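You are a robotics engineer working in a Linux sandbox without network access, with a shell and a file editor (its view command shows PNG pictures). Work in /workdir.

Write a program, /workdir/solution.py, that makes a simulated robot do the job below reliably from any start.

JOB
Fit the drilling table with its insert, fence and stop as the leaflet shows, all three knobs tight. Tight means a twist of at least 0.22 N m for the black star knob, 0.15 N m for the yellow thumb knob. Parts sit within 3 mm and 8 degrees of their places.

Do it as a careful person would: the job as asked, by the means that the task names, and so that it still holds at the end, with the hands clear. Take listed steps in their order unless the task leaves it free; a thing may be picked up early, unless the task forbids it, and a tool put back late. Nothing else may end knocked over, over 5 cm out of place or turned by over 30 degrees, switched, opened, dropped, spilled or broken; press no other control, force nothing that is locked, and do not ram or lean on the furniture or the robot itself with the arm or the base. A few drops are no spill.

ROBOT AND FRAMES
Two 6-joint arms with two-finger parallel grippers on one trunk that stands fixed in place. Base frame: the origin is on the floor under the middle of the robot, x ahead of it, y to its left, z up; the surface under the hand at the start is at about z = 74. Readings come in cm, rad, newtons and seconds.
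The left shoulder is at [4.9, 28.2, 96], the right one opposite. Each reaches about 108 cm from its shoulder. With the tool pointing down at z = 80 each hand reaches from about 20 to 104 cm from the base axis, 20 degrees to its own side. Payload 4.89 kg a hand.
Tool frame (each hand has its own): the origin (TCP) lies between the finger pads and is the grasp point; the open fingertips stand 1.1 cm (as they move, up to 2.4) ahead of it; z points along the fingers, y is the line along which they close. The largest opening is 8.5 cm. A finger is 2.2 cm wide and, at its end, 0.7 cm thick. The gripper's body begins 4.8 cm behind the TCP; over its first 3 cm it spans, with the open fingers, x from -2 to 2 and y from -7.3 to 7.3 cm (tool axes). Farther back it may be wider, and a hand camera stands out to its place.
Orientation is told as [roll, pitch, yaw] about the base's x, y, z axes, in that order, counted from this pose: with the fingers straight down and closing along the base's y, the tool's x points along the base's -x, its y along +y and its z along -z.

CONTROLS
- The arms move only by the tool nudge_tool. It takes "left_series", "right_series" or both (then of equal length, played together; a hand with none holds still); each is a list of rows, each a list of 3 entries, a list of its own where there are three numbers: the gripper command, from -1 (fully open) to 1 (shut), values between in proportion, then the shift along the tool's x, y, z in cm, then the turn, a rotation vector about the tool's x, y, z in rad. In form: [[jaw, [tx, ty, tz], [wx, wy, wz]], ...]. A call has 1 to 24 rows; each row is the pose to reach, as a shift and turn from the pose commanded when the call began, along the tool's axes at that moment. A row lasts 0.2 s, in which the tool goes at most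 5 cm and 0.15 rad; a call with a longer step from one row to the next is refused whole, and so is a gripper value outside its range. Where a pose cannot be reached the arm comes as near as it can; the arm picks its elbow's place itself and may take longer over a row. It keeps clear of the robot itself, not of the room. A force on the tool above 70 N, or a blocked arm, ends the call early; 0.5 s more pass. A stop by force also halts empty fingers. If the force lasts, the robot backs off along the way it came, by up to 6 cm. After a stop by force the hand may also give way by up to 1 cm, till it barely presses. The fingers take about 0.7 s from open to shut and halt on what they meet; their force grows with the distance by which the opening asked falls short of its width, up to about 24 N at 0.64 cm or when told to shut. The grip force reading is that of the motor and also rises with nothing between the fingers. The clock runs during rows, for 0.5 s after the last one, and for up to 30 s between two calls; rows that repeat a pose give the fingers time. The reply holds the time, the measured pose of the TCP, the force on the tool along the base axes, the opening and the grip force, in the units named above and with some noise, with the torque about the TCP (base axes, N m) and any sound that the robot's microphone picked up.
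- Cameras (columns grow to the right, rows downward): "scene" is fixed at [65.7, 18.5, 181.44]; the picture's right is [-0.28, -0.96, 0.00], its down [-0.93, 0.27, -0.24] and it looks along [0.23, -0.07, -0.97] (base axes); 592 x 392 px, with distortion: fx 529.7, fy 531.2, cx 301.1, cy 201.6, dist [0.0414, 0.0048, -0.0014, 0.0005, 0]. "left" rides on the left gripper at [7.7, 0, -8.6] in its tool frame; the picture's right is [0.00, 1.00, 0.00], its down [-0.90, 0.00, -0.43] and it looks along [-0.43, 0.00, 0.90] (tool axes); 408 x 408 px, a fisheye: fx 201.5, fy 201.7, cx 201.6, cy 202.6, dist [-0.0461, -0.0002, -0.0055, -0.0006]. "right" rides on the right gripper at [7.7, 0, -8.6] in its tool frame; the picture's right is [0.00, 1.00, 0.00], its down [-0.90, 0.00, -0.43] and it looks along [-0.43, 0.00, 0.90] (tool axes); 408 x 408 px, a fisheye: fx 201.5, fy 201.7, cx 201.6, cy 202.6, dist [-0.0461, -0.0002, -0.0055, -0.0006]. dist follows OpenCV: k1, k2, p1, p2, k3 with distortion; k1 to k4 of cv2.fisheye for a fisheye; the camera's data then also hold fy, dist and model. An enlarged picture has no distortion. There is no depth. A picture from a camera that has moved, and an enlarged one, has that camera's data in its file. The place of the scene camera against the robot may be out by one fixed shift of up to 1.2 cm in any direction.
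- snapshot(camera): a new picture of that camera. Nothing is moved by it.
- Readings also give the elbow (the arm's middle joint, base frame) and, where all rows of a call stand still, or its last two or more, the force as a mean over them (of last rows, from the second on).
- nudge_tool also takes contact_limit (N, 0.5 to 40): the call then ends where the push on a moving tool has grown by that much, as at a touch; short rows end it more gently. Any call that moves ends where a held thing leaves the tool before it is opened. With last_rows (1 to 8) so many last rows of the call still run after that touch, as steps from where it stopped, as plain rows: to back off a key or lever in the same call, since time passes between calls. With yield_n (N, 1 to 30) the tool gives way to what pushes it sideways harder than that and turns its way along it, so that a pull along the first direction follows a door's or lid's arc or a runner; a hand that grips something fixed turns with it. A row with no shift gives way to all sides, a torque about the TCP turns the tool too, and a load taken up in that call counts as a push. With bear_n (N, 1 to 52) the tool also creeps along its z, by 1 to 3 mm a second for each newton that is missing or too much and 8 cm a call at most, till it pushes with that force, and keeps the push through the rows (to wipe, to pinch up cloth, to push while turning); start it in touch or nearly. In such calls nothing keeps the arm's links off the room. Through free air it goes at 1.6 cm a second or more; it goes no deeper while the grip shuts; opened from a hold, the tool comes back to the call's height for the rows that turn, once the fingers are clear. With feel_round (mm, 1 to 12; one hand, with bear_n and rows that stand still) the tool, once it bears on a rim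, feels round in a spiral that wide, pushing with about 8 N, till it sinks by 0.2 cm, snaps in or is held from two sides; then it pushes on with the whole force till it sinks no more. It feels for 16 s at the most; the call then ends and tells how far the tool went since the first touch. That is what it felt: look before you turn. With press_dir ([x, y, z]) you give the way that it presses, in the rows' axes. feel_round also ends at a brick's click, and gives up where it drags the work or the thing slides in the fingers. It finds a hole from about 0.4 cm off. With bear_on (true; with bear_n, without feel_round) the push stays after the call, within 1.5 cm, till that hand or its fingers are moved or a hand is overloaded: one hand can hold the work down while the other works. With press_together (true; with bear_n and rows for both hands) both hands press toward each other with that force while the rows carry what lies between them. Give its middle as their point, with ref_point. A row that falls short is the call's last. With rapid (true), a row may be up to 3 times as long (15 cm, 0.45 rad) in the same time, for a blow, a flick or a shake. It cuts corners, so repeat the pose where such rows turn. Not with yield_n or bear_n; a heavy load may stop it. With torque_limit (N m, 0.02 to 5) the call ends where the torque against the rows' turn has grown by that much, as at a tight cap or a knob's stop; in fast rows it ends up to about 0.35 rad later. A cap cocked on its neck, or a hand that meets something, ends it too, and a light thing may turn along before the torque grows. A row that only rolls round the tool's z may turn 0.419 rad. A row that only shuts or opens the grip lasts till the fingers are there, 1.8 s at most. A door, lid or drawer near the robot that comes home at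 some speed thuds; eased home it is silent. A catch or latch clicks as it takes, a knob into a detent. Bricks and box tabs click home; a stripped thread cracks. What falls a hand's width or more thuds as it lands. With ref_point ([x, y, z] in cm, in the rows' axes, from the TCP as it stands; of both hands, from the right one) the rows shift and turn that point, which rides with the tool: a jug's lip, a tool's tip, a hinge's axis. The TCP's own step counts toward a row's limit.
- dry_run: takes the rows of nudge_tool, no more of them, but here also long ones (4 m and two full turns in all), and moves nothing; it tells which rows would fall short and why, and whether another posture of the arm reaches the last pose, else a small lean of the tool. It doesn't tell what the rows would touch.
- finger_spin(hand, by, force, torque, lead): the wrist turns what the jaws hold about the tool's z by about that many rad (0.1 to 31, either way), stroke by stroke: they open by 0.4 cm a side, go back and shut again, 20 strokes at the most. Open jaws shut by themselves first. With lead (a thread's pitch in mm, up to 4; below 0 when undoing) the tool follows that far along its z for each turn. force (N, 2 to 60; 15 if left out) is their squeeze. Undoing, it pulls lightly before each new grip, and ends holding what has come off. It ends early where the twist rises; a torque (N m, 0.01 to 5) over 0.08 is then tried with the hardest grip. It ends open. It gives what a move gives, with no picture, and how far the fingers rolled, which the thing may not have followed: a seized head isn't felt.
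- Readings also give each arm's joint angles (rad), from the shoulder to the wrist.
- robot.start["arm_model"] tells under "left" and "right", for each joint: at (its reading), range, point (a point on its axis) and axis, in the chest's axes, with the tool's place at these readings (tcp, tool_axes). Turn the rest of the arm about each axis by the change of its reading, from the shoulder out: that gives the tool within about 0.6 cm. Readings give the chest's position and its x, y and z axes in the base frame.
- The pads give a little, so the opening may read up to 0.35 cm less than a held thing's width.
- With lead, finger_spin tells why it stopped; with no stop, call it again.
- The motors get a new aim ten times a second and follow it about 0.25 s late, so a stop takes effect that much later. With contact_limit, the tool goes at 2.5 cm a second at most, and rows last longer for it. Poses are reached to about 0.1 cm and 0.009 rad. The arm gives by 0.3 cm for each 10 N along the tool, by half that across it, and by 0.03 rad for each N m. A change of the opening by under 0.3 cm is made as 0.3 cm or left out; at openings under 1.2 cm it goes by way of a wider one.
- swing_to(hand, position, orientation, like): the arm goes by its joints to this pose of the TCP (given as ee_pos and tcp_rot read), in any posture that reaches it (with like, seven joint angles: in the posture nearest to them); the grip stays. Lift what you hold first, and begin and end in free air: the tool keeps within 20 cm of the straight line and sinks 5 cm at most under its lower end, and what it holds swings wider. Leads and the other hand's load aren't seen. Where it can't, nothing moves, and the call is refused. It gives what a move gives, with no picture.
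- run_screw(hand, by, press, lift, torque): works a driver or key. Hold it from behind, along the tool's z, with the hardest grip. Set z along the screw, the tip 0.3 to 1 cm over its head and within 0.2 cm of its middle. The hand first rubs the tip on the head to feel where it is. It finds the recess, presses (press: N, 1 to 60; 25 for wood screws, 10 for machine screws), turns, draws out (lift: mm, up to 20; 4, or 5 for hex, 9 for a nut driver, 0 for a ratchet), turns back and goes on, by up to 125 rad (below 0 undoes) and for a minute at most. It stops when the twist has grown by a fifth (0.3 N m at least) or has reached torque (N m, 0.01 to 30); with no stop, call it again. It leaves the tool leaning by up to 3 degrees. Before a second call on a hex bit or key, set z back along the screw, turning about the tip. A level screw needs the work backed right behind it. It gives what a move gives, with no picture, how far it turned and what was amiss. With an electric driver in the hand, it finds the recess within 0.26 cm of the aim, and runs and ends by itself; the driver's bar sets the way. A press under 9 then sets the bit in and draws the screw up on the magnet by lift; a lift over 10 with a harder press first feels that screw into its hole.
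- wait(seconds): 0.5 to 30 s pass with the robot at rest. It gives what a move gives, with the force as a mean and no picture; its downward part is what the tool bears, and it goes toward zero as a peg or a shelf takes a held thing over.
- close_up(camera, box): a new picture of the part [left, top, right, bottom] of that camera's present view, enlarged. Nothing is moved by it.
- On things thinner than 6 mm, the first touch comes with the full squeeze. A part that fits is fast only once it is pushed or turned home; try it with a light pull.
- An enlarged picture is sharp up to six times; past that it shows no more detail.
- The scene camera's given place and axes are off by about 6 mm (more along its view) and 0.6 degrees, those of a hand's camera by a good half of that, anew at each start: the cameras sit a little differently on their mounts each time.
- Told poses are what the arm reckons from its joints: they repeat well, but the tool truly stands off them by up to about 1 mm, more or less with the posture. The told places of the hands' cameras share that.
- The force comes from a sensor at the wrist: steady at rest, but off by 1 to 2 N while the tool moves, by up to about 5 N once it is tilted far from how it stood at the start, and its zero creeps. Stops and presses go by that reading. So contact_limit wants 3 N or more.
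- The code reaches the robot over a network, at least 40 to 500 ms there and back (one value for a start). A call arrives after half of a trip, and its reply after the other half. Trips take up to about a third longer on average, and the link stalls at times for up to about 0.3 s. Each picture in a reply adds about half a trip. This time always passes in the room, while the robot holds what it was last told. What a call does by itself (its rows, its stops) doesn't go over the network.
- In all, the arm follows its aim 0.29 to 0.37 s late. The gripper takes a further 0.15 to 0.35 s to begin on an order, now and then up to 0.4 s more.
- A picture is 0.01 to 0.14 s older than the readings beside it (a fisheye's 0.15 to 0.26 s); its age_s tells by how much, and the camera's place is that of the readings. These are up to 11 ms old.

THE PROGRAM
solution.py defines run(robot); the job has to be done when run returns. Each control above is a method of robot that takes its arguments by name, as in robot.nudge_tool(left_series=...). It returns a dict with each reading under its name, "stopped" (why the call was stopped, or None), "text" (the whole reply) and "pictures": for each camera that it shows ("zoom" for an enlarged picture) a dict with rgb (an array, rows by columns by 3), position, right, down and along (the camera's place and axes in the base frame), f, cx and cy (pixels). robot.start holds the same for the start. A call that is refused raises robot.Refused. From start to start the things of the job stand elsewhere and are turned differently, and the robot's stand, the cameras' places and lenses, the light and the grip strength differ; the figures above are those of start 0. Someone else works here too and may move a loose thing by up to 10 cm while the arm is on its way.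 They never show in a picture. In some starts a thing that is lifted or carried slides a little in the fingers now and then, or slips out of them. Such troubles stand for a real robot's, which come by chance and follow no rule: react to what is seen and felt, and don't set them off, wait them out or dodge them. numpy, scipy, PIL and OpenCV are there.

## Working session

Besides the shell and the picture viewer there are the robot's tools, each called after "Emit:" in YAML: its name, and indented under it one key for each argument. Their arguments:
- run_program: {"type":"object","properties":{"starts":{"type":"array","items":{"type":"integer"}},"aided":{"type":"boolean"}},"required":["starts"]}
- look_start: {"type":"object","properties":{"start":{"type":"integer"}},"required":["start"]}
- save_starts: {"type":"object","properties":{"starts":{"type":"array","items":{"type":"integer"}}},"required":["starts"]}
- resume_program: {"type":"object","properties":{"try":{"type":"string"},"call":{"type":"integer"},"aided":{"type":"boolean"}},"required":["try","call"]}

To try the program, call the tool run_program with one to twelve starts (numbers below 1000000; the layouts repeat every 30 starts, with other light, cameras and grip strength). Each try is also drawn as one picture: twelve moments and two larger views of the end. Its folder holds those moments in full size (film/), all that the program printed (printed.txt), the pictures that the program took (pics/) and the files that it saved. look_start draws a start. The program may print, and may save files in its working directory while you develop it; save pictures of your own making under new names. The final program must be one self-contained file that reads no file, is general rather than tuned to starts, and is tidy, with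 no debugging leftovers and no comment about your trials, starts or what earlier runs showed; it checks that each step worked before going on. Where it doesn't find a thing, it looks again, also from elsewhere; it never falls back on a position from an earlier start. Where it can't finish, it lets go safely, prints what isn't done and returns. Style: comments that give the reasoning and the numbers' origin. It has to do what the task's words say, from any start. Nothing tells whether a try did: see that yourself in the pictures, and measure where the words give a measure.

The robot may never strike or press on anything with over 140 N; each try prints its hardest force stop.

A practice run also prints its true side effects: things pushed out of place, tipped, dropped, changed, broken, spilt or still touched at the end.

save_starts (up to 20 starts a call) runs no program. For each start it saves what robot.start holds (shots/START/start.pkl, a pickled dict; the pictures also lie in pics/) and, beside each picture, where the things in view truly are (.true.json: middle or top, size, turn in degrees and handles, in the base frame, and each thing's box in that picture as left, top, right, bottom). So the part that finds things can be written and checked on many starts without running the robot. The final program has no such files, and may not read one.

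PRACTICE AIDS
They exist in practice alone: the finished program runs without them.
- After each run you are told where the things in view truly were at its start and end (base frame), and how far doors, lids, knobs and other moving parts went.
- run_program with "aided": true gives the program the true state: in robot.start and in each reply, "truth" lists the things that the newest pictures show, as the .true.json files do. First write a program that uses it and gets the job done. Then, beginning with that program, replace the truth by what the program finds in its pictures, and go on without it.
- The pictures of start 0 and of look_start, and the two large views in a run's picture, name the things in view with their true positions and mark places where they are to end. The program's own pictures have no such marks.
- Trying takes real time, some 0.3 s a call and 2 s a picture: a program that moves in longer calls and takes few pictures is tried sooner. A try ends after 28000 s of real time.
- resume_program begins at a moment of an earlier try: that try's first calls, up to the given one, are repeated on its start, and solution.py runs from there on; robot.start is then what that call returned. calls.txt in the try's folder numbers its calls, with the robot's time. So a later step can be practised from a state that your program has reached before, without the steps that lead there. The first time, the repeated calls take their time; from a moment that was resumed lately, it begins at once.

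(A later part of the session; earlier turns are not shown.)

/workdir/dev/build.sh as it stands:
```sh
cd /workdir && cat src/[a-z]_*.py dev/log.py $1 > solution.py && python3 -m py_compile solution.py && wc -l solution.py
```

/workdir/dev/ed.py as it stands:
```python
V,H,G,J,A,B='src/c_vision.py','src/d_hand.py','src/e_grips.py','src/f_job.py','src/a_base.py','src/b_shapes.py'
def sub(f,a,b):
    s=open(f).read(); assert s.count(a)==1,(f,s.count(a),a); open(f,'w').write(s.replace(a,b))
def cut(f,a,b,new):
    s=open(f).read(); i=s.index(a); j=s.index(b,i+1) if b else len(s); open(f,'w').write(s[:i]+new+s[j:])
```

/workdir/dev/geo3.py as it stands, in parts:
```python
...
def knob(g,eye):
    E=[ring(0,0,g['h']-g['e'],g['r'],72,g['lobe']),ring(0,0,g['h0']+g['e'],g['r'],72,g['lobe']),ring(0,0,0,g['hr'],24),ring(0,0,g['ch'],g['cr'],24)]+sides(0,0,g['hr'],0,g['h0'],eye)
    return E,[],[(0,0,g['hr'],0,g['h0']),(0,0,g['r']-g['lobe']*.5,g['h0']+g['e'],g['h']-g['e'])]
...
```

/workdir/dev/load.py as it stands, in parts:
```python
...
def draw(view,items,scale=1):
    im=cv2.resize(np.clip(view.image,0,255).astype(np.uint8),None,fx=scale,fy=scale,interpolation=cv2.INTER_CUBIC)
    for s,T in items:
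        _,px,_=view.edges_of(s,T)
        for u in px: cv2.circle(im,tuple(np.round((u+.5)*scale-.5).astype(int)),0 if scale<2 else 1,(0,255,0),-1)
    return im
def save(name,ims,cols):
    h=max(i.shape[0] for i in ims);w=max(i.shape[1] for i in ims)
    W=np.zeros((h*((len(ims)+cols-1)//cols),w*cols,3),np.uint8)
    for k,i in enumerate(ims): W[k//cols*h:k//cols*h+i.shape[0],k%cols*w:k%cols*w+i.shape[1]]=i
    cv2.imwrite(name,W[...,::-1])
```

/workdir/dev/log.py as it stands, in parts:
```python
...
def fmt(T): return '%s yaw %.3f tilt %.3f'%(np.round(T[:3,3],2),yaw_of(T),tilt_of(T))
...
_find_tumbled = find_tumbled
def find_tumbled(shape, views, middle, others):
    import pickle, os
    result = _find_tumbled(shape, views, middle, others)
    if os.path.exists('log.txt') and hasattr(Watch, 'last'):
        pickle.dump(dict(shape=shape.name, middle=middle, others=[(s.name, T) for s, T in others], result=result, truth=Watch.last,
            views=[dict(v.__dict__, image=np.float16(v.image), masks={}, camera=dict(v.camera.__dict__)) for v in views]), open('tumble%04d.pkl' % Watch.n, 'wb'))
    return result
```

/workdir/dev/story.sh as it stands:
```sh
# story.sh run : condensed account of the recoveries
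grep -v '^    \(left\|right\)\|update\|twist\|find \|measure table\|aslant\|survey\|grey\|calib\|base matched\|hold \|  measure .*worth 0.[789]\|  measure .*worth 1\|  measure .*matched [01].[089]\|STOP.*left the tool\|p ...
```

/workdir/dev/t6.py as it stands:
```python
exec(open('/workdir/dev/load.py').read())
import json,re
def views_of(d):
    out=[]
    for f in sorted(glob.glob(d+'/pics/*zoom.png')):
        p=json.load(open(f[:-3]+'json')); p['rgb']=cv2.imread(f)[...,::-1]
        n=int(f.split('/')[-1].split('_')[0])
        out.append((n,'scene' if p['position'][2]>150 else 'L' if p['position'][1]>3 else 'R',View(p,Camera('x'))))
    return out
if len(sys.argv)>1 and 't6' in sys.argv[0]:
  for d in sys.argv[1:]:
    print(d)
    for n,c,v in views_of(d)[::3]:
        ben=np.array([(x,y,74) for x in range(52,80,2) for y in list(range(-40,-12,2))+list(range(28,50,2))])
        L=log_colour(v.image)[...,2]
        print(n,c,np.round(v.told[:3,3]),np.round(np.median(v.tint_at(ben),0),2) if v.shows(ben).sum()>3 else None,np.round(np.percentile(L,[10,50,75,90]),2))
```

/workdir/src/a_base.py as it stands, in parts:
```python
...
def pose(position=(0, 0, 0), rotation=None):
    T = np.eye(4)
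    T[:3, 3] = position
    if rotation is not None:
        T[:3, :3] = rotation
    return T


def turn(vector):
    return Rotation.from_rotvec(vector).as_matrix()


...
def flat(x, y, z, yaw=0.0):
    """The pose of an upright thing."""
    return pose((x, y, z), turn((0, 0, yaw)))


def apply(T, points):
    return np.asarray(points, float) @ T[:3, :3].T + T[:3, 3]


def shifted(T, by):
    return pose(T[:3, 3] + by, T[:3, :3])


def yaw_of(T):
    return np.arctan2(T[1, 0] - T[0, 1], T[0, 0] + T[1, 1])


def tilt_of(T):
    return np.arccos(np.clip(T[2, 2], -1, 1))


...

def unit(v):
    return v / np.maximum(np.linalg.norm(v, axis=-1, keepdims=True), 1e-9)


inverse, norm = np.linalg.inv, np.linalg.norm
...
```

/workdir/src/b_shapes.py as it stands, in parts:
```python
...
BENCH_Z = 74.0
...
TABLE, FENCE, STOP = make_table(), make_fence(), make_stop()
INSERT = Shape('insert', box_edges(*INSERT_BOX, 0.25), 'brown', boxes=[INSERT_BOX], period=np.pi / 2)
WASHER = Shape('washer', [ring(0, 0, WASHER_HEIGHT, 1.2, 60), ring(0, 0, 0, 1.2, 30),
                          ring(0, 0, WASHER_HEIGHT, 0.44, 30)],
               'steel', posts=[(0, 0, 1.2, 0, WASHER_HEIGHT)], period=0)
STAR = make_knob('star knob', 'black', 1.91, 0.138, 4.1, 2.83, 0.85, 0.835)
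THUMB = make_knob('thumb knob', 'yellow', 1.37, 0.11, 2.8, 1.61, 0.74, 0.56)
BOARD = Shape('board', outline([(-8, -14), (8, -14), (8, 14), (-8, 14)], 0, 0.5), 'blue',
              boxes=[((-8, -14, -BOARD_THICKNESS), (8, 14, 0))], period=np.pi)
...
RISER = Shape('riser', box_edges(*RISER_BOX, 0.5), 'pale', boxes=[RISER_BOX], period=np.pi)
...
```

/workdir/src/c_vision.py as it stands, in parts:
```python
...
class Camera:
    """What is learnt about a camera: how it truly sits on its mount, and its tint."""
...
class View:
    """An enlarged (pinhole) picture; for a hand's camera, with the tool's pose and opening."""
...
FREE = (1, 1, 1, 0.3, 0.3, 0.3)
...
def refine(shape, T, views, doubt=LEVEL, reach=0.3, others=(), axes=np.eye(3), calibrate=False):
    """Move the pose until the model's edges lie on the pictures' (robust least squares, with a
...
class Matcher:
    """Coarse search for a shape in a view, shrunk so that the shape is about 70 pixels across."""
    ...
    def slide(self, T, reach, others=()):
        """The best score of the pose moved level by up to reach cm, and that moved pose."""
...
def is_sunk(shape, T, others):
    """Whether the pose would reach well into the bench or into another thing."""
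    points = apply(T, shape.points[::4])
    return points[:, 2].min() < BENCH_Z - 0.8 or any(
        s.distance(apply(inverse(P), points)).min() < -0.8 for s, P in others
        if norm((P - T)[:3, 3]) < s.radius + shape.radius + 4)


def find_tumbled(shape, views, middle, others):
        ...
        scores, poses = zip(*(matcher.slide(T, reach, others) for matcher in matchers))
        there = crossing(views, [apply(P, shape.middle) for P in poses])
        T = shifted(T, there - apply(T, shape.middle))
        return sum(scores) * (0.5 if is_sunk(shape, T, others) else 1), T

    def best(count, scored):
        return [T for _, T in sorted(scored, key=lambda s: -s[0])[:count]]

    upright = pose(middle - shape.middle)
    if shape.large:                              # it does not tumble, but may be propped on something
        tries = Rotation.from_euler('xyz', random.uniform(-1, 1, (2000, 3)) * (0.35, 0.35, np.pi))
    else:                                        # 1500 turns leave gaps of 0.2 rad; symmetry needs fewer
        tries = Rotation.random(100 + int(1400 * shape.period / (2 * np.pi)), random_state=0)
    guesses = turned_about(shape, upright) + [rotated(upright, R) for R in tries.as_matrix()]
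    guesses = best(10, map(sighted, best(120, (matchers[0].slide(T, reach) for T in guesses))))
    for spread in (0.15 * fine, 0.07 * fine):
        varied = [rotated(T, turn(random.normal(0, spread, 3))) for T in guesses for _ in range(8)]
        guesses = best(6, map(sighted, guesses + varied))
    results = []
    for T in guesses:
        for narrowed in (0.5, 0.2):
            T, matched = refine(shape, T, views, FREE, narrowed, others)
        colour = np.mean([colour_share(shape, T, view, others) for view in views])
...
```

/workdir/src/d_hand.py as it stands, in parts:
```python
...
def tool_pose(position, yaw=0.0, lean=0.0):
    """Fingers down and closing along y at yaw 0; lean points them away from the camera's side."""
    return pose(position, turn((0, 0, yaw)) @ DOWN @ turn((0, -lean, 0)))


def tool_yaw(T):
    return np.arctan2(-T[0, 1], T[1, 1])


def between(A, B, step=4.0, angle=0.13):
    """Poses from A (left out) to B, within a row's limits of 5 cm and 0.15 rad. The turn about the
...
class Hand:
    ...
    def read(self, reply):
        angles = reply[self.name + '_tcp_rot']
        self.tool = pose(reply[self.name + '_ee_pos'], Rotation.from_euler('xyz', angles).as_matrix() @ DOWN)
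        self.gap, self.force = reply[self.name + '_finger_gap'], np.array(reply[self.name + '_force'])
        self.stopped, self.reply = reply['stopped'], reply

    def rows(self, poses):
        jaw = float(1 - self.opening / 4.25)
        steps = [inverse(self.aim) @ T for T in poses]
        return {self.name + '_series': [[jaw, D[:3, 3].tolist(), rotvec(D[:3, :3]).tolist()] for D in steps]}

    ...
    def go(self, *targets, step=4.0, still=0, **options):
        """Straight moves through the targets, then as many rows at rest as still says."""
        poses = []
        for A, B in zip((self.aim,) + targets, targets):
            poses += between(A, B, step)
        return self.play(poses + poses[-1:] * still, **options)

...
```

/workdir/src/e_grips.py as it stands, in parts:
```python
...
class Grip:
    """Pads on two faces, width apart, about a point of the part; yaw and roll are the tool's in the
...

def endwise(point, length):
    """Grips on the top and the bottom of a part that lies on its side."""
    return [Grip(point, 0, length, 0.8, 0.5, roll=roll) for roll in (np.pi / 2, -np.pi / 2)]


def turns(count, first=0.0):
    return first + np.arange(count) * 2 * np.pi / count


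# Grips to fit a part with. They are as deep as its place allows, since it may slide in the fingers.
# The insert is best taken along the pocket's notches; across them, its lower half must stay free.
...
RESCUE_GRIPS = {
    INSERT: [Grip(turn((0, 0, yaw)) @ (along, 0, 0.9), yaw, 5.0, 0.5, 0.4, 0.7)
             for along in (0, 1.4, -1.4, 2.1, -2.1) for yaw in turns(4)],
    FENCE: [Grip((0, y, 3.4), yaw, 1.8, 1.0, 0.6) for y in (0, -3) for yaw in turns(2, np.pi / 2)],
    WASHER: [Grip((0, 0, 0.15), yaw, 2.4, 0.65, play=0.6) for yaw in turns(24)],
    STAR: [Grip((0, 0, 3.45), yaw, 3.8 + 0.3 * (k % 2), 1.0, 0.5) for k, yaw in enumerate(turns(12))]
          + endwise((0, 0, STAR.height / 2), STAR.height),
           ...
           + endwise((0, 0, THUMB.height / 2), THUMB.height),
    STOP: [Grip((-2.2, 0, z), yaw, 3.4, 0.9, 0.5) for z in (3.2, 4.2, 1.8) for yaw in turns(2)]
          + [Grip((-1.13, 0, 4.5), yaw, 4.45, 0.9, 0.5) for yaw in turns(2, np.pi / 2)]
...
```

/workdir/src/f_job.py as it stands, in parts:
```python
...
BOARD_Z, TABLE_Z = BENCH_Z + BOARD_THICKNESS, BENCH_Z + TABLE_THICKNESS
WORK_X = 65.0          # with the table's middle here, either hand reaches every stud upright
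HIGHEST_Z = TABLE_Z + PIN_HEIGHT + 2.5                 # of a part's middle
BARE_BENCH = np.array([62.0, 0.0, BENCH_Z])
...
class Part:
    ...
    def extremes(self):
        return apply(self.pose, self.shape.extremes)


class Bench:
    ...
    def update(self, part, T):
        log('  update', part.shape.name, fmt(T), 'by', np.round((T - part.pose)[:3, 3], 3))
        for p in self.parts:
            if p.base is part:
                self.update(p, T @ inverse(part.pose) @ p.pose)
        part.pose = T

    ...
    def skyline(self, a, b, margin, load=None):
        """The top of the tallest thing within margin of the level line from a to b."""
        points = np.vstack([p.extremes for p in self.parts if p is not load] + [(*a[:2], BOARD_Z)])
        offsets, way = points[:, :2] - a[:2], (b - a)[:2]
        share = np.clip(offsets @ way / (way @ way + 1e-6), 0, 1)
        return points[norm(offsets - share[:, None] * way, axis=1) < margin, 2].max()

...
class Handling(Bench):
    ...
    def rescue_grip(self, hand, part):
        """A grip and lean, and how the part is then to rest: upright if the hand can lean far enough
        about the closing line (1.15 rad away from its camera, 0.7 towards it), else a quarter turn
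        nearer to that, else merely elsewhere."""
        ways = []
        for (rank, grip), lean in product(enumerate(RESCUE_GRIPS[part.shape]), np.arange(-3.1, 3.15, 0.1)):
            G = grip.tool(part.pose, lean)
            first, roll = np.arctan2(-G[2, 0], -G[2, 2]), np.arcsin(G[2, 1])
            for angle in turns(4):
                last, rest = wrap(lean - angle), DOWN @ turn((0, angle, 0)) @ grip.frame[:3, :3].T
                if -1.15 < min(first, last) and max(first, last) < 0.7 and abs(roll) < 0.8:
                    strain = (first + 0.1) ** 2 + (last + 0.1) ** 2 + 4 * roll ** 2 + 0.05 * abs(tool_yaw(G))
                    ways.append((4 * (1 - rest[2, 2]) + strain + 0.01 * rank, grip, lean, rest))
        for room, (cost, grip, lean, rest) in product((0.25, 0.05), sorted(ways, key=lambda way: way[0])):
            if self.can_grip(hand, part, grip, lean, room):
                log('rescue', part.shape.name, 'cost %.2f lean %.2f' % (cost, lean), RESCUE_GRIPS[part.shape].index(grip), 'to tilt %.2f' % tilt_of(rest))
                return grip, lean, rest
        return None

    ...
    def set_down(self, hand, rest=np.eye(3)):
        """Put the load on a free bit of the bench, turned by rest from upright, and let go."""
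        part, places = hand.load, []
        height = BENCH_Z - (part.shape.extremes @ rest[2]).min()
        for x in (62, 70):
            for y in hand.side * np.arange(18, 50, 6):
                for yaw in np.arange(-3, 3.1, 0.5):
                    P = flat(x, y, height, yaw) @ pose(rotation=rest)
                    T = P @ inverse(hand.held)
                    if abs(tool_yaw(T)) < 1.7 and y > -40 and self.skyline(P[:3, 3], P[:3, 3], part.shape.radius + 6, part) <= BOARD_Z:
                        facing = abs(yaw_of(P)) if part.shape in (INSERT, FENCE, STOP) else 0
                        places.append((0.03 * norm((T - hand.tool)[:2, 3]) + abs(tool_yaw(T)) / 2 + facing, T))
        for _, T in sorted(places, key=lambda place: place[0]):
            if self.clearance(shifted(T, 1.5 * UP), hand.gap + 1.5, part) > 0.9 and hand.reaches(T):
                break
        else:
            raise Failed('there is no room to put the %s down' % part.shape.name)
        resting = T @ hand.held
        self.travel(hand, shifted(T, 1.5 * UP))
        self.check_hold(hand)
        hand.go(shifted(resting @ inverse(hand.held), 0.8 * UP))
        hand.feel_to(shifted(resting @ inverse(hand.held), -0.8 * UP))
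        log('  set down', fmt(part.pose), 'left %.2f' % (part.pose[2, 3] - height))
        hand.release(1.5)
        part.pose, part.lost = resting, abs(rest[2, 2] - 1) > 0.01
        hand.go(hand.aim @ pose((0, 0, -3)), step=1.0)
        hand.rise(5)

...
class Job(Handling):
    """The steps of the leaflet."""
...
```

```bash
cd /workdir && cat > dev/t10.py <<'EOF'
exec(open('/workdir/dev/load.py').read())
log=lambda *a: print(*a)
class H:
    def reaches(s,T): return True
J=Job.__new__(Job)
def lying(shape,tilt,heading,x=62,y=-30,spin=0):
    R=turn((0,0,heading))@turn((0,tilt,0))@turn((0,0,spin))
    h=BENCH_Z-(shape.extremes@R[2]).min()
    return pose((x,y,h),R)
for shape in (STAR,THUMB):
  for tilt in (69,90,180):
    for heading in (0,1.57,3.14,-1.57):
        p=Part(shape,lying(shape,np.radians(tilt),heading))
        J.parts=[p]
        print(shape.name,tilt,heading,end=' ')
        r=J.rescue_grip(H(),p)
        if r is None: print(None)
EOF
python3 dev/t10.py
```

```text
star knob 69 0 rescue star knob cost 0.73 lean 0.50 0 to tilt 0.00
star knob 69 1.57 rescue star knob cost 0.80 lean 0.50 0 to tilt 0.00
star knob 69 3.14 rescue star knob cost 0.79 lean -0.70 6 to tilt 0.00
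star knob 69 -1.57 rescue star knob cost 0.80 lean 0.50 0 to tilt 0.00
star knob 90 0 rescue star knob cost 1.25 lean 0.60 0 to tilt 0.00
star knob 90 1.57 rescue star knob cost 1.33 lean 0.60 0 to tilt 0.00
star knob 90 3.14 rescue star knob cost 1.29 lean -0.90 6 to tilt 0.00
star knob 90 -1.57 rescue star knob cost 1.33 lean 0.60 0 to tilt 0.00
star knob 180 0 rescue star knob cost 8.04 lean 3.10 1 to tilt 3.14
star knob 180 1.57 rescue star knob cost 8.04 lean 3.10 3 to tilt 3.14
star knob 180 3.14 rescue star knob cost 8.08 lean 3.10 5 to tilt 3.14
star knob 180 -1.57 rescue star knob cost 8.10 lean 3.10 9 to tilt 3.14
thumb knob 69 0 rescue thumb knob cost 0.73 lean 0.50 0 to tilt 0.00
thumb knob 69 1.57 rescue thumb knob cost 0.80 lean 0.50 0 to tilt 0.00
thumb knob 69 3.14 rescue thumb knob cost 0.79 lean -0.70 6 to tilt 0.00
thumb knob 69 -1.57 rescue thumb knob cost 0.80 lean 0.50 0 to tilt 0.00
thumb knob 90 0 rescue thumb knob cost 1.25 lean 0.60 0 to tilt 0.00
thumb knob 90 1.57 rescue thumb knob cost 1.33 lean 0.60 0 to tilt 0.00
thumb knob 90 3.14 rescue thumb knob cost 1.29 lean -0.90 6 to tilt 0.00
thumb knob 90 -1.57 rescue thumb knob cost 1.33 lean 0.60 0 to tilt 0.00
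thumb knob 180 0 rescue thumb knob cost 8.01 lean 3.10 0 to tilt 3.14
thumb knob 180 1.57 rescue thumb knob cost 8.03 lean 3.00 3 to tilt 3.14
thumb knob 180 3.14 rescue thumb knob cost 8.07 lean 3.10 6 to tilt 3.14
thumb knob 180 -1.57 rescue thumb knob cost 8.09 lean 3.10 0 to tilt 3.14src:1152: RuntimeWarning: invalid value encountered in arcsin
```

```bash
cd /workdir && cat > dev/x3.py <<'EOF'

def run(robot):
    job = Job(robot)
    h = job.right
    for k, (x, y) in enumerate(((62, -18), (70, -18), (62, -32), (72, -32), (55, -30), (78, -5), (90, -20))):
        h.go(tool_pose((x, y, 98)))
        print('at', x, y)
        for lean in (-1.15, -0.9, -0.6, -0.3, 0.3, 0.6, 0.8):
            s = ''
            for yaw in np.arange(-3, 3.1, 0.5):
                T = tool_pose((x, y, 77), yaw, lean)
                path = between(h.aim, T, 20, 0.5)
                direct = h.reaches(T)
                s += 'X' if direct else '.'
                if not direct and k == 1 and abs(yaw) < 1.1:
                    with open('log.txt', 'a') as f: print(lean, yaw, robot.dry_run(**h.rows([T]))['text'], file=f)
            print('%5.2f' % lean, s)
EOF
sh dev/build.sh dev/x3.py
```

```text
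1568 solution.py
```

Emit:
run_program:
  starts: [0]
  aided: true

```text
start 0: the program ran to its end; ended at 112 s after 647 calls; force stops 0; side effects: none; picture: runs/029_start0/film.png
truly, at the start (base frame, cm): drilling table middle [87.6, 7.8, 76.7], turned -86.0 degrees; drilling insert middle [88.8, 34.1, 75.6], turned -92.0 degrees; drilling fence middle [96.9, 40.9, 78.1], turned -92.0 degrees; fence stop middle [89.4, 48.1, 77.5], turned -92.0 degrees; fence washer middle [89.5, -12.5, 75.8], turned -90.0 degrees; fence washer middle [96.5, -12.5, 75.8], turned -90.0 degrees; black star knob middle [96.5, -20.5, 76.9], turned -90.0 degrees; black star knob middle [90.5, -26.0, 76.9], turned -90.0 degrees; yellow thumb knob middle [96.5, -32.0, 76.3], turned -90.0 degrees; knob board middle [93.0, -22.5, 74.8], turned -90.0 degrees
truly, at the end (base frame, cm): drilling table middle [87.6, 7.8, 76.7], turned -86.0 degrees; drilling insert middle [88.8, 34.1, 75.6], turned -92.0 degrees; drilling fence middle [96.9, 40.9, 78.1], turned -92.0 degrees; fence stop middle [89.4, 48.1, 77.5], turned -92.0 degrees; fence washer middle [89.5, -12.5, 75.8], turned -90.0 degrees; fence washer middle [96.5, -12.5, 75.8], turned -90.0 degrees; black star knob middle [96.5, -20.5, 76.9], turned -90.0 degrees; black star knob middle [90.5, -26.0, 76.9], turned -90.0 degrees; yellow thumb knob middle [96.5, -32.0, 76.3], turned -90.0 degrees; knob board middle [93.0, -22.5, 74.8], turned -90.0 degrees; drilling table leaflet middle [119.7, 10.1, 87.3], turned -95.0 degrees
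at 62 -18
-1.15 .XXXXXXXXXX.X
-0.90 .XXXXXXXXXXXX
-0.60 .XXXXXXXXXXXX
-0.30 .XXXXXXXXXXXX
 0.30 .XXXXXXXXXXXX
 0.60 .XXXXXXXXXXXX
 0.80 .XXXXXXXXXXXX
at 70 -18
-1.15 .XXXXX...X..X
-0.90 .XXXXXXXXXXXX
-0.60 .XXXXXXXXXXXX
-0.30 .XXXXXXXXXXXX
 0.30 .XXXXXXXXXXXX
 0.60 .XXXXXXXXXXXX
 0.80 .XXXXXXXXXXXX
at 62 -32
-1.15 XXXXXXXXXX.XX
-0.90 XXXXXXXXXXXXX
-0.60 XXXXXXXXXXXXX
-0.30 XXXXXXXXXXXXX
 0.30 XXXXXXXXXXXXX
 0.60 XXXXXXXXXXXXX
 0.80 XXXXXXXXXXXX.
at 72 -32
-1.15 XXXXXX..XX.XX
-0.90 XXXXXXXXXXXXX
-0.60 XXXXXXXXXXXXX
-0.30 XXXXXXXXXXXXX
 0.30 XXXXXXXXXXXXX
 0.60 XXXXXXXXXXXXX
 0.80 XXXXXXXXXXXXX
at 55 -30
-1.15 XXXXXXXXXX.XX
-0.90 XXXXXXXXXXXXX
-0.60 XXXXXXXXXXXXX
-0.30 XXXXXXXXXXXXX
 0.30 XXXXXXXXXXXXX
 0.60 XXXXXXXXXXXXX
 0.80 XXXXXXXXXXXXX
at 78 -5
-1.15 .XXXX.....X.X
-0.90 .XXXX.....XXX
-0.60 .XXXXX...XXXX
-0.30 .XXXXXXXXXXXX
 0.30 .XXXXXXXXXXXX
 0.60 ...XXXXXXXXX.
 0.80 ...XXXXXXXX..
at 90 -20
-1.15 .XX........XX
-0.90 .XXX.......XX
-0.60 .XXX......XXX
-0.30 .XXXX....XXXX
 0.30 ...XXXXXXXX..
 0.60 ...XXXXXXXX..
 0.80 ....XXXXXX...
```

```bash
cd /workdir && sh dev/story.sh 028_start39 | tail -32; ls runs/028_start39/*.pkl; cat dev/t9.py
```

```text
  set down [ 69.96 -18.03  74.09] yaw -1.052 tilt 0.004 left 0.09
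pick star knob yaw 0.00 lean 0.00 tilt -0.00
   TRUTH #387 black star knob [71.7, 17.4, 81.1] -120.0 0
DROP star knob at [71.64, 17.33, 85.16]
  make out star knob  tilt 0.006 [71.65 17.41 81.14] from [70.1 20.2 76.5] worth 0.93
pick star knob yaw 0.52 lean 0.10 tilt -0.10
   TRUTH #449 black star knob [75.9, -14.2, 75.5] 178.0 69
DROP star knob at [73.89, -4.31, 86.26]
  make out star knob  tilt 1.188 [ 75.9  -14.16  75.58] from [ 73.6 -13.4  76.5] worth 0.88
rescue star knob cost 0.86 lean 0.50 5 to tilt 0.00
pick star knob yaw 2.10 lean 0.50 tilt -0.69
  down to 0.57
  set down [ 70.03 -18.02  74.01] yaw -2.614 tilt 0.004 left 0.01
pick star knob yaw 0.52 lean 0.00 tilt -0.00
DROP star knob at [70.82, -10.3, 86.3]
  make out star knob  tilt 0.010 [ 69.95 -18.02  76.1 ] from [ 68.2 -17.6  76.5] worth 0.92
pick star knob yaw -0.52 lean 0.00 tilt -0.01
   TRUTH #584 black star knob [71.8, -2.6, 81.1] 58.0 0
DROP star knob at [71.79, -2.64, 85.19]
  make out star knob  tilt 0.006 [71.82 -2.58 81.11] from [70.7 -0.9 76.5] worth 0.91
pick stop yaw 0.05 lean 0.00 tilt -0.00
   TRUTH #646 fence stop [74.8, 26.0, 76.6] -88.0 0
DROP stop at [68.05, 16.06, 89.88]
  make out stop  tilt 0.002 [74.75 26.02 76.64] from [72.8 27.1 76.5] worth 0.91
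pick stop yaw 0.03 lean 0.00 tilt -0.00
   TRUTH #696 fence stop [78.4, 26.1, 75.7] 43.0 90
DROP stop at [67.95, 15.88, 89.89]
  make out stop  tilt 1.627 [77.47 25.38 75.81] from [76.1 25.3 76.5] worth 0.37
  make out stop  tilt 1.597 [77.34 25.23 76.36] from [73.8 26.7 76.5] worth 0.36
  make out stop  tilt 1.600 [77.36 25.22 76.31] from [78.8 26.  76.5] worth 0.44
  make out stop  tilt 1.544 [77.7  25.32 75.56] from [81.2 26.1 76.5] worth 0.36
  make out stop  tilt 1.410 [78.46 25.85 75.61] from [80.2 23.7 76.5] worth 0.64
runs/028_start39/tumble0287.pkl
runs/028_start39/tumble0330.pkl
runs/028_start39/tumble0413.pkl
runs/028_start39/tumble0476.pkl
runs/028_start39/tumble0560.pkl
runs/028_start39/tumble0610.pkl
runs/028_start39/tumble0674.pkl
runs/028_start39/tumble0725.pkl
runs/028_start39/tumble0737.pkl
runs/028_start39/tumble0749.pkl
runs/028_start39/tumble0767.pkl
runs/028_start39/tumble0791.pkl
exec(open('/workdir/dev/t6.py').read())
log=lambda *a:None
vs=views_of('runs/027_start34')
vs=[v for n,c,v in vs if n>600 and c!='scene']
for k in range(0,15,3):
    views=vs[k:k+3]
    for v in views: v.camera.grey=np.array([-.06,.03,5.1])
    t0=time.time(); T,w=find_tumbled(STOP,views,np.array([64.6,36.2,75.]),[])
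    print(np.round(apply(T,STOP.middle),2),'%.2f %.2f %.1fs'%(tilt_of(T),w,time.time()-t0))
vs=[v for n,c,v in views_of('runs/026_start31') if n>238 and c!='scene']
for k in range(0,9,3):
    views=vs[k:k+3]
    for v in views: v.camera.grey=np.array([-.06,.03,5.0])
    t0=time.time(); T,w=find_tumbled(FENCE,views,np.array([91,37,76.]),[(STOP,flat(88.4,47.4,74.9,.14))])
    print(np.round(apply(T,FENCE.middle),2),'%.2f %.2f %.1fs'%(tilt_of(T),w,time.time()-t0))
```

```bash
cd /workdir && cat > dev/tum.py <<'EOF'
exec(open('/workdir/dev/load.py').read())
log=lambda *a:None
SH={s.name:s for s in (TABLE,INSERT,FENCE,STOP,WASHER,STAR,THUMB,BOARD,RISER)}
def load_tumble(f):
    d=pickle.load(open(f,'rb')); views=[]
    for v in d['views']:
        V=View.__new__(View); V.__dict__.update(v); V.image=np.float32(v['image']); c=Camera('x'); c.__dict__.update(v['camera']); V.camera=c; V.masks={}; views.append(V)
    return SH[d['shape']],views,d['middle'],[(SH[n],T) for n,T in d['others']],d['result'],d['truth']
EOF
cat > dev/t11.py <<'EOF'
exec(open('/workdir/dev/tum.py').read())
ims=[]
for n in ('0725','0749','0791'):
    shape,views,middle,others,res,truth=load_tumble('runs/028_start39/tumble%s.pkl'%n)
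    print([t for t in truth if 'stop' in t['name']])
    ims+=[cv2.resize(draw(v,[(shape,res[0])]),(400,400)) for v in views]
save('/tmp/a.png',ims,3)
EOF
python3 dev/t11.py
```

```text
[{'name': 'fence stop', 'centre': [78.4, 26.1, 75.7], 'size': [3.4, 4.4, 5.2], 'yaw': 43.0, 'tilt': 90, 'foot_top_z': [74.0, 77.4]}]
[{'name': 'fence stop', 'centre': [78.4, 26.1, 75.7], 'size': [3.4, 4.4, 5.2], 'yaw': 43.0, 'tilt': 90, 'foot_top_z': [74.0, 77.4]}]
[{'name': 'fence stop', 'centre': [78.4, 26.1, 75.7], 'size': [3.4, 4.4, 5.2], 'yaw': 43.0, 'tilt': 90, 'foot_top_z': [74.0, 77.4]}]
```

View /tmp/a.png

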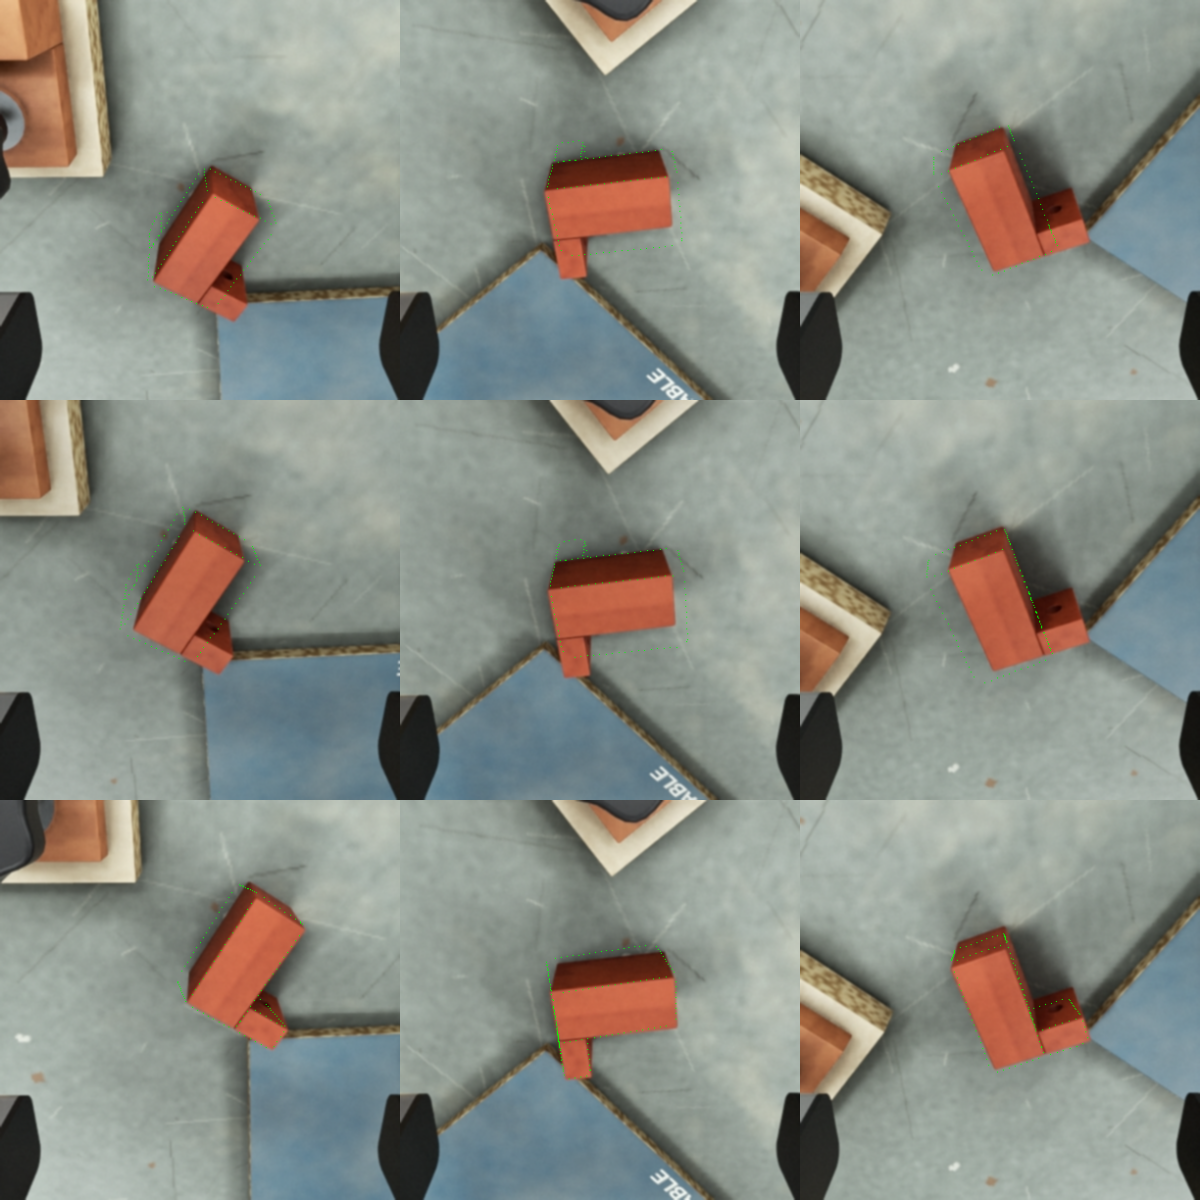

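```bash
cd /workdir && cat > dev/t11.py <<'EOF'
exec(open('/workdir/dev/tum.py').read())
shape,views,middle,others,res,truth=load_tumble('runs/028_start39/tumble0725.pkl')
print([ (s.name,fmt(T)) for s,T in others if s is BOARD],[t for t in truth if 'board' in t['name']])
T,w=find_tumbled(shape,views,middle,[]); print(fmt(T),w,is_sunk(shape,T,others))
best=None
for a in np.arange(0,6.28,0.1):
  for s in (1,-1):
    P=flat(78.4,26.1,75.7,a)@pose(rotation=turn((s*np.pi/2,0,0)))@pose(-shape.middle)
    P,m=refine(shape,P,views,FREE,0.5,[]);P,m=refine(shape,P,views,FREE,0.2,[])
    if best is None or m>best[1]: best=P,m
P=best[0]; print(fmt(P),best[1],is_sunk(shape,P,others))
ms=[Matcher(shape,v,middle) for v in views]
for Q in (P,res[0]): print([round(float(m.slide(shifted(Q,middle-apply(Q,shape.middle)),0.4*shape.radius+.5,others)[0]),2) for m in ms],[round(float(m.slide(Q,1,others)[0]),2) for m in ms])
print(middle, apply(P,shape.middle))
save('/tmp/a.png',[cv2.resize(draw(v,[(shape,P)]+[(s,T) for s,T in others if s is BOARD]),(400,400)) for v in views],3)
EOF
python3 dev/t11.py
```

```text
[('board', '[87.98 40.89 74.9 ] yaw 0.048 tilt 0.000'), ('board', '[ 90.91 -22.    74.9 ] yaw 0.003 tilt 0.000')] [{'name': 'fence board', 'centre': [89.9, 40.3, 74.4], 'size': [28.0, 16.0, 0.9], 'yaw': -87.0, 'tilt': 0, 'foot_top_z': [74.0, 74.9]}]
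[74.9  26.51 75.24] yaw -0.637 tilt 1.624 0.3665768194070081 False
[76.76 28.44 75.69] yaw 1.023 tilt 1.563 0.9401913875598086 False
[0.98, 1.04, 0.98] [1.04, 1.11, 1.03]
[0.79, 0.75, 0.66] [0.81, 0.75, 0.61]
[78.43139297 25.28509766 76.11489046] [78.39177923 26.12063686 75.71454592]
```

```bash
cd /workdir && cat >> dev/t11.py <<'EOF'
upright=pose(middle-shape.middle)
R=Rotation.random(1500,random_state=0)
d=(R*Rotation.from_matrix(P[:3,:3]).inv()).magnitude()
t0=time.time()
sc=np.array([[m.slide(pose(middle,r)@pose(-shape.middle),0.4*shape.radius+.5)[0] for m in ms] for r in R.as_matrix()]); print(time.time()-t0)
for k in np.argsort(d)[:10]: print('%.2f'%d[k],sc[k].round(2),(sc>sc[k]).sum(0),(sc.sum(1)>sc[k].sum()).sum())
print(np.sort(sc.sum(1))[::-1][:20].round(2))
EOF
python3 dev/t11.py; ls runs/*/tumble*.pkl | wc -l; nproc
```

```text
[('board', '[87.98 40.89 74.9 ] yaw 0.048 tilt 0.000'), ('board', '[ 90.91 -22.    74.9 ] yaw 0.003 tilt 0.000')] [{'name': 'fence board', 'centre': [89.9, 40.3, 74.4], 'size': [28.0, 16.0, 0.9], 'yaw': -87.0, 'tilt': 0, 'foot_top_z': [74.0, 74.9]}]
[74.9  26.51 75.24] yaw -0.637 tilt 1.624 0.3665768194070081 False
[76.76 28.44 75.69] yaw 1.023 tilt 1.563 0.9401913875598086 False
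[0.98, 1.04, 0.98] [1.04, 1.11, 1.03]
[0.79, 0.75, 0.66] [0.81, 0.75, 0.61]
[78.43139297 25.28509766 76.11489046] [78.39177923 26.12063686 75.71454592]
8.43680715560913
0.36 [0.47 0.41 0.43] [315 486 287] 314
0.36 [0.58 0.72 0.75] [86  8  1] 3
0.37 [0.56 0.68 0.76] [108  14   0] 5
0.41 [0.37 0.4  0.38] [907 506 574] 670
0.42 [0.73 0.58 0.68] [12 63  7] 8
0.42 [0.5  0.53 0.55] [225 114  41] 70
0.44 [0.44 0.41 0.36] [482 453 683] 504
0.45 [0.37 0.44 0.43] [880 340 300] 449
0.50 [0.62 0.49 0.41] [ 46 198 382] 104
0.50 [0.65 0.56 0.46] [ 38  77 177] 47
[2.23 2.13 2.08 2.04 2.01 2.   1.99 1.99 1.99 1.97 1.97 1.94 1.94 1.92
 1.91 1.88 1.87 1.86 1.83 1.82]
48
2
```

```bash
cd /workdir && cat > /tmp/e.py <<'EOF'
exec(open('dev/ed.py').read())
sub(V,'''def find_tumbled(shape, views, middle, others):''','''def ways_up(shape):
    """Rotations in eighths of a half turn, which take in the ways that the parts come to rest: flat
    on a face, or on two edges at 63 to 69 degrees. A large thing is at most propped on something."""
    tilts, headings = (np.arange(4) * 0.11, 90) if shape.large else (np.arange(9) * np.pi / 8, 24)
    for tilt in tilts:
        count = 1 if np.sin(tilt) < 0.01 else 8 if np.sin(tilt) < 0.5 else 16
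        spins = turns(max(1, round(count * shape.period / (2 * np.pi)))) * shape.period / (2 * np.pi)
        for spin, heading in product(spins, turns(headings)):
            yield Rotation.from_euler('ZYZ', (heading, tilt, spin)).as_matrix()


def find_tumbled(shape, views, middle, others):''')
cut(V,'''    upright = pose(middle - shape.middle)''','''    guesses = best(10''','''    guesses = [pose(middle, R) @ pose(-shape.middle) for R in ways_up(shape)]
''')
sub(G,'''def turns(count, first=0.0):
    return first + np.arange(count) * 2 * np.pi / count


''','')
sub(A,'''def unit(v):''','''def turns(count, first=0.0):
    return first + np.arange(count) * 2 * np.pi / count


def unit(v):''')
EOF
python3 /tmp/e.py
cat > dev/t12.py <<'EOF'
exec(open('/workdir/dev/tum.py').read())
TN={v.name:k for k,v in NAMES.items()}
fs=sorted(glob.glob('runs/%s/tumble*.pkl'%(sys.argv[3] if len(sys.argv)>3 else '*')))[int(sys.argv[1])::int(sys.argv[2])]
for f in fs:
    shape,views,middle,others,res,truth=load_tumble(f)
    t0=time.time(); T,w=find_tumbled(shape,views,middle,others)
    ts=[t for t in truth if t['name']==TN[shape.name]]
    t=min(ts,key=lambda t:norm(np.array(t['centre'])-middle)) if ts else dict(centre=[0,0,0])
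    print(f[5:],shape.name[:5],'old %.2f new %.2f'%(res[1],w),'err %.2f'%norm(apply(T,shape.middle)-t['centre']),'tilt %.0f/%d'%(np.degrees(tilt_of(T)),t.get('tilt',0)),'%.0fs'%(time.time()-t0),flush=True)
EOF
export OMP_NUM_THREADS=1; python3 dev/t12.py 0 2 > /tmp/o0 & python3 dev/t12.py 1 2 > /tmp/o1; wait; sort /tmp/o0 /tmp/o1
```

```text
028_start37/tumble0311.pkl star  old 0.83 new 0.83 err 0.17 tilt 69/69 4s
028_start37/tumble0390.pkl star  old 0.89 new 0.89 err 0.23 tilt 2/0 4s
028_start37/tumble0440.pkl star  old 0.87 new 0.87 err 0.26 tilt 2/0 4s
028_start37/tumble0488.pkl star  old 0.91 new 0.91 err 0.16 tilt 2/0 4s
028_start37/tumble0587.pkl star  old 0.85 new 0.85 err 0.13 tilt 69/69 4s
028_start37/tumble0679.pkl star  old 0.81 new 0.81 err 0.11 tilt 180/180 4s
028_start37/tumble0737.pkl star  old 0.80 new 0.80 err 0.15 tilt 180/180 4s
028_start37/tumble0794.pkl star  old 0.78 new 0.78 err 0.14 tilt 180/180 4s
028_start37/tumble0803.pkl star  old 0.23 new 0.27 err 20.59 tilt 67/180 4s
028_start37/tumble0813.pkl star  old 0.83 new 0.83 err 0.18 tilt 1/0 4s
028_start37/tumble0872.pkl star  old 0.82 new 0.82 err 0.12 tilt 180/180 4s
028_start37/tumble0929.pkl star  old 0.81 new 0.81 err 0.11 tilt 180/180 4s
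028_start37/tumble0985.pkl star  old 0.79 new 0.79 err 0.13 tilt 180/180 4s
028_start37/tumble0994.pkl star  old 0.00 new 0.00 err 25.36 tilt 115/180 5s
028_start37/tumble1004.pkl star  old 0.87 new 0.87 err 0.17 tilt 1/0 4s
028_start37/tumble1063.pkl star  old 0.79 new 0.80 err 0.10 tilt 180/180 4s
028_start37/tumble1072.pkl star  old 0.00 new 0.33 err 21.09 tilt 67/180 4s
028_start37/tumble1082.pkl star  old 0.80 new 0.80 err 0.18 tilt 1/0 4s
028_start37/tumble1141.pkl star  old 0.82 new 0.82 err 0.13 tilt 180/180 4s
028_start38/tumble0313.pkl star  old 0.94 new 0.94 err 0.11 tilt 1/0 4s
028_start38/tumble0362.pkl star  old 0.89 new 0.90 err 0.05 tilt 68/69 5s
028_start38/tumble0426.pkl star  old 0.89 new 0.89 err 0.05 tilt 90/90 5s
028_start38/tumble0481.pkl star  old 0.84 new 0.84 err 0.04 tilt 89/90 4s
028_start38/tumble0538.pkl star  old 0.84 new 0.84 err 0.04 tilt 90/90 4s
028_start38/tumble0596.pkl star  old 0.85 new 0.85 err 0.06 tilt 90/90 5s
028_start38/tumble0656.pkl star  old 0.86 new 0.86 err 0.03 tilt 90/90 5s
028_start38/tumble0713.pkl star  old 0.87 new 0.88 err 0.03 tilt 90/90 4s
028_start38/tumble0770.pkl star  old 0.83 new 0.83 err 0.05 tilt 89/90 4s
028_start39/tumble0287.pkl star  old 0.90 new 0.90 err 0.07 tilt 0/0 4s
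028_start39/tumble0330.pkl star  old 0.92 new 0.92 err 0.03 tilt 29/30 4s
028_start39/tumble0413.pkl star  old 0.93 new 0.93 err 0.06 tilt 0/0 4s
028_start39/tumble0476.pkl star  old 0.88 new 0.88 err 0.09 tilt 68/69 4s
028_start39/tumble0560.pkl star  old 0.92 new 0.92 err 0.11 tilt 1/0 4s
028_start39/tumble0610.pkl star  old 0.91 new 0.91 err 0.03 tilt 0/0 4s
028_start39/tumble0674.pkl stop old 0.91 new 0.91 err 0.07 tilt 0/0 8s
028_start39/tumble0725.pkl stop old 0.37 new 0.94 err 0.03 tilt 90/90 8s
028_start39/tumble0737.pkl stop old 0.36 new 0.93 err 0.03 tilt 90/90 8s
028_start39/tumble0749.pkl stop old 0.44 new 0.93 err 0.02 tilt 90/90 8s
028_start39/tumble0767.pkl stop old 0.36 new 0.94 err 0.02 tilt 90/90 8s
028_start39/tumble0791.pkl stop old 0.64 new 0.95 err 0.02 tilt 90/90 8s
028_start40/tumble0307.pkl star  old 0.91 new 0.91 err 0.10 tilt 0/0 4s
028_start40/tumble0367.pkl star  old 0.94 new 0.94 err 0.14 tilt 1/0 4s
028_start40/tumble0420.pkl star  old 0.92 new 0.91 err 0.04 tilt 1/0 4s
028_start40/tumble0482.pkl stop old 0.91 new 0.92 err 0.04 tilt 89/90 8s
028_start40/tumble0566.pkl stop old 0.97 new 0.97 err 0.07 tilt 63/63 8s
028_start40/tumble0651.pkl stop old 0.90 new 0.90 err 0.04 tilt 0/0 8s
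028_start40/tumble0752.pkl thumb old 0.94 new 0.94 err 0.07 tilt 1/0 4s
028_start40/tumble0803.pkl thumb old 0.89 new 0.90 err 0.06 tilt 0/0 4s
```

```bash
cd /workdir && cat > /tmp/e.py <<'EOF'
exec(open('dev/ed.py').read())
cut(G,'''    STAR: [Grip((0, 0, 3.45), yaw, 3.8 + 0.3''','''    STOP: [Grip((-2.2, 0, z)''','''    STAR: knob_grips(STAR, 3.8, 4.1), THUMB: knob_grips(THUMB, 2.75, 2.95),
''')
sub(G,'''def endwise(point, length):''','''def knob_grips(knob, across_flats, across_lobes):
    """On the rim of the head: with the pads' ends or, if it lies on its head, with their corners."""
    head = (knob.neck + knob.height) / 2
    return [Grip((0, 0, z), yaw, (across_flats, across_lobes)[k % 2], 0.9, 0.5)
            for z in (head, head - 1.15) for k, yaw in enumerate(turns(12))
            ] + endwise((0, 0, knob.height / 2), knob.height)


def endwise(point, length):''')
sub(J,"np.arcsin(G[2, 1])","np.arcsin(np.clip(G[2, 1], -1, 1))")
cut(J,'''        for x in (62, 70):''','''        for _, T in sorted(places''','''        # Near the robot and well beside the table, a hand can lean any way to take the part again.
        for x, aside, yaw in product((60, 68), (38, 32, 44, 26), np.arange(-3, 3.1, 0.5)):
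            P = flat(x, TABLE_Y + hand.side * aside, height, yaw) @ pose(rotation=rest)
            T = P @ inverse(hand.held)
            if abs(tool_yaw(T)) < 1.7 and self.skyline(P[:3, 3], P[:3, 3], part.shape.radius + 6, part) <= BOARD_Z:
                facing = abs(yaw_of(P)) if part.shape in (INSERT, FENCE, STOP) and rest[2, 2] > 0.99 else 0
                places.append((0.2 * (x + abs(aside - 37)) + abs(tool_yaw(T)) / 2 + facing, T))
''')
sub(J,'''HIGHEST_Z =''','''TABLE_Y = 8.0          # about; only for choosing where to put things aside
HIGHEST_Z =''')
EOF
python3 /tmp/e.py
cat > dev/t10.py <<'EOF'
exec(open('/workdir/dev/load.py').read())
log=lambda *a: None
class H:
    side=-1; gap=4
    def reaches(s,T): return True
J=Job.__new__(Job)
rng=np.random.default_rng(0)
def lying(shape,tilt,spin,heading,x=60,y=-30):
    R=turn((0,0,heading))@turn((0,tilt,0))@turn((0,0,spin))
    h=BENCH_Z-(shape.extremes@R[2]).min()
    return pose((x,y,h),R)
fixed=[Part(TABLE,flat(65,8,76.5)),Part(FENCE,flat(68.1,8,76.5)),Part(STAR,flat(71.5,-2,78.3)),Part(BOARD,flat(93,-22,74.9))]
cases=[(s,t,None) for s in (STAR,THUMB) for t in (69,90,180)]+[(STOP,t,sp) for t,sp in ((63,0),(90,0),(90,90),(90,180),(90,270),(180,0))]+[(INSERT,90,0)]
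for shape,tilt,spin in cases:
    out=[]
    for heading in turns(8,0.1):
        p=Part(shape,lying(shape,np.radians(tilt),rng.uniform(0,6.28) if spin is None else np.radians(spin),heading))
        J.parts=fixed+[p]
        r=J.rescue_grip(H(),p)
        out.append('%4s'%('None' if r is None else '%d'%round(np.degrees(tilt_of(r[2])))+'/%d'%RESCUE_GRIPS[shape].index(r[0])))
    print(shape.name,tilt,spin,out,flush=True)
EOF
python3 dev/t10.py
```

```text
star knob 69 None [' 0/4', ' 0/9', ' 0/0', ' 0/6', ' 0/8', ' 0/7', ' 0/5', ' 0/3']
star knob 90 None ['90/5', ' 0/1', ' 0/2', ' 0/6', ' 0/8', ' 0/6', ' 0/3', '0/10']
star knob 180 None ['90/14', '90/19', '90/12', '90/12', '90/18', '90/18', '90/13', '90/15']
thumb knob 69 None ['90/5', ' 0/1', ' 0/0', ' 0/6', '0/10', '0/10', ' 0/4', ' 0/7']
thumb knob 90 None ['90/10', '90/3', ' 0/0', ' 0/2', ' 0/0', '90/7', ' 0/7', '90/8']
thumb knob 180 None ['90/17', '90/12', '90/20', '90/12', '90/13', '90/12', '90/18', '90/15']
stop 63 0 [' 0/0', ' 0/0', ' 0/0', ' 0/1', ' 0/1', ' 0/1', ' 0/0', ' 0/0']
stop 90 0 [' 0/0', ' 0/0', ' 0/1', ' 0/1', ' 0/1', ' 0/1', ' 0/0', ' 0/0']
stop 90 90 [' 0/7', ' 0/7', ' 0/6', ' 0/6', ' 0/6', ' 0/6', ' 0/6', ' 0/7']
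stop 90 180 ['90/1', ' 0/0', ' 0/0', ' 0/0', ' 0/0', ' 0/0', ' 0/0', '90/1']
stop 90 270 [' 0/6', ' 0/6', ' 0/7', ' 0/7', ' 0/7', ' 0/7', ' 0/6', ' 0/6']
stop 180 0 ['90/0', '90/0', '90/0', '90/1', '90/1', '90/1', '90/0', '90/0']
insert 90 0 [' 0/0', ' 0/0', ' 0/2', ' 0/2', ' 0/2', ' 0/2', ' 0/0', ' 0/0']
```

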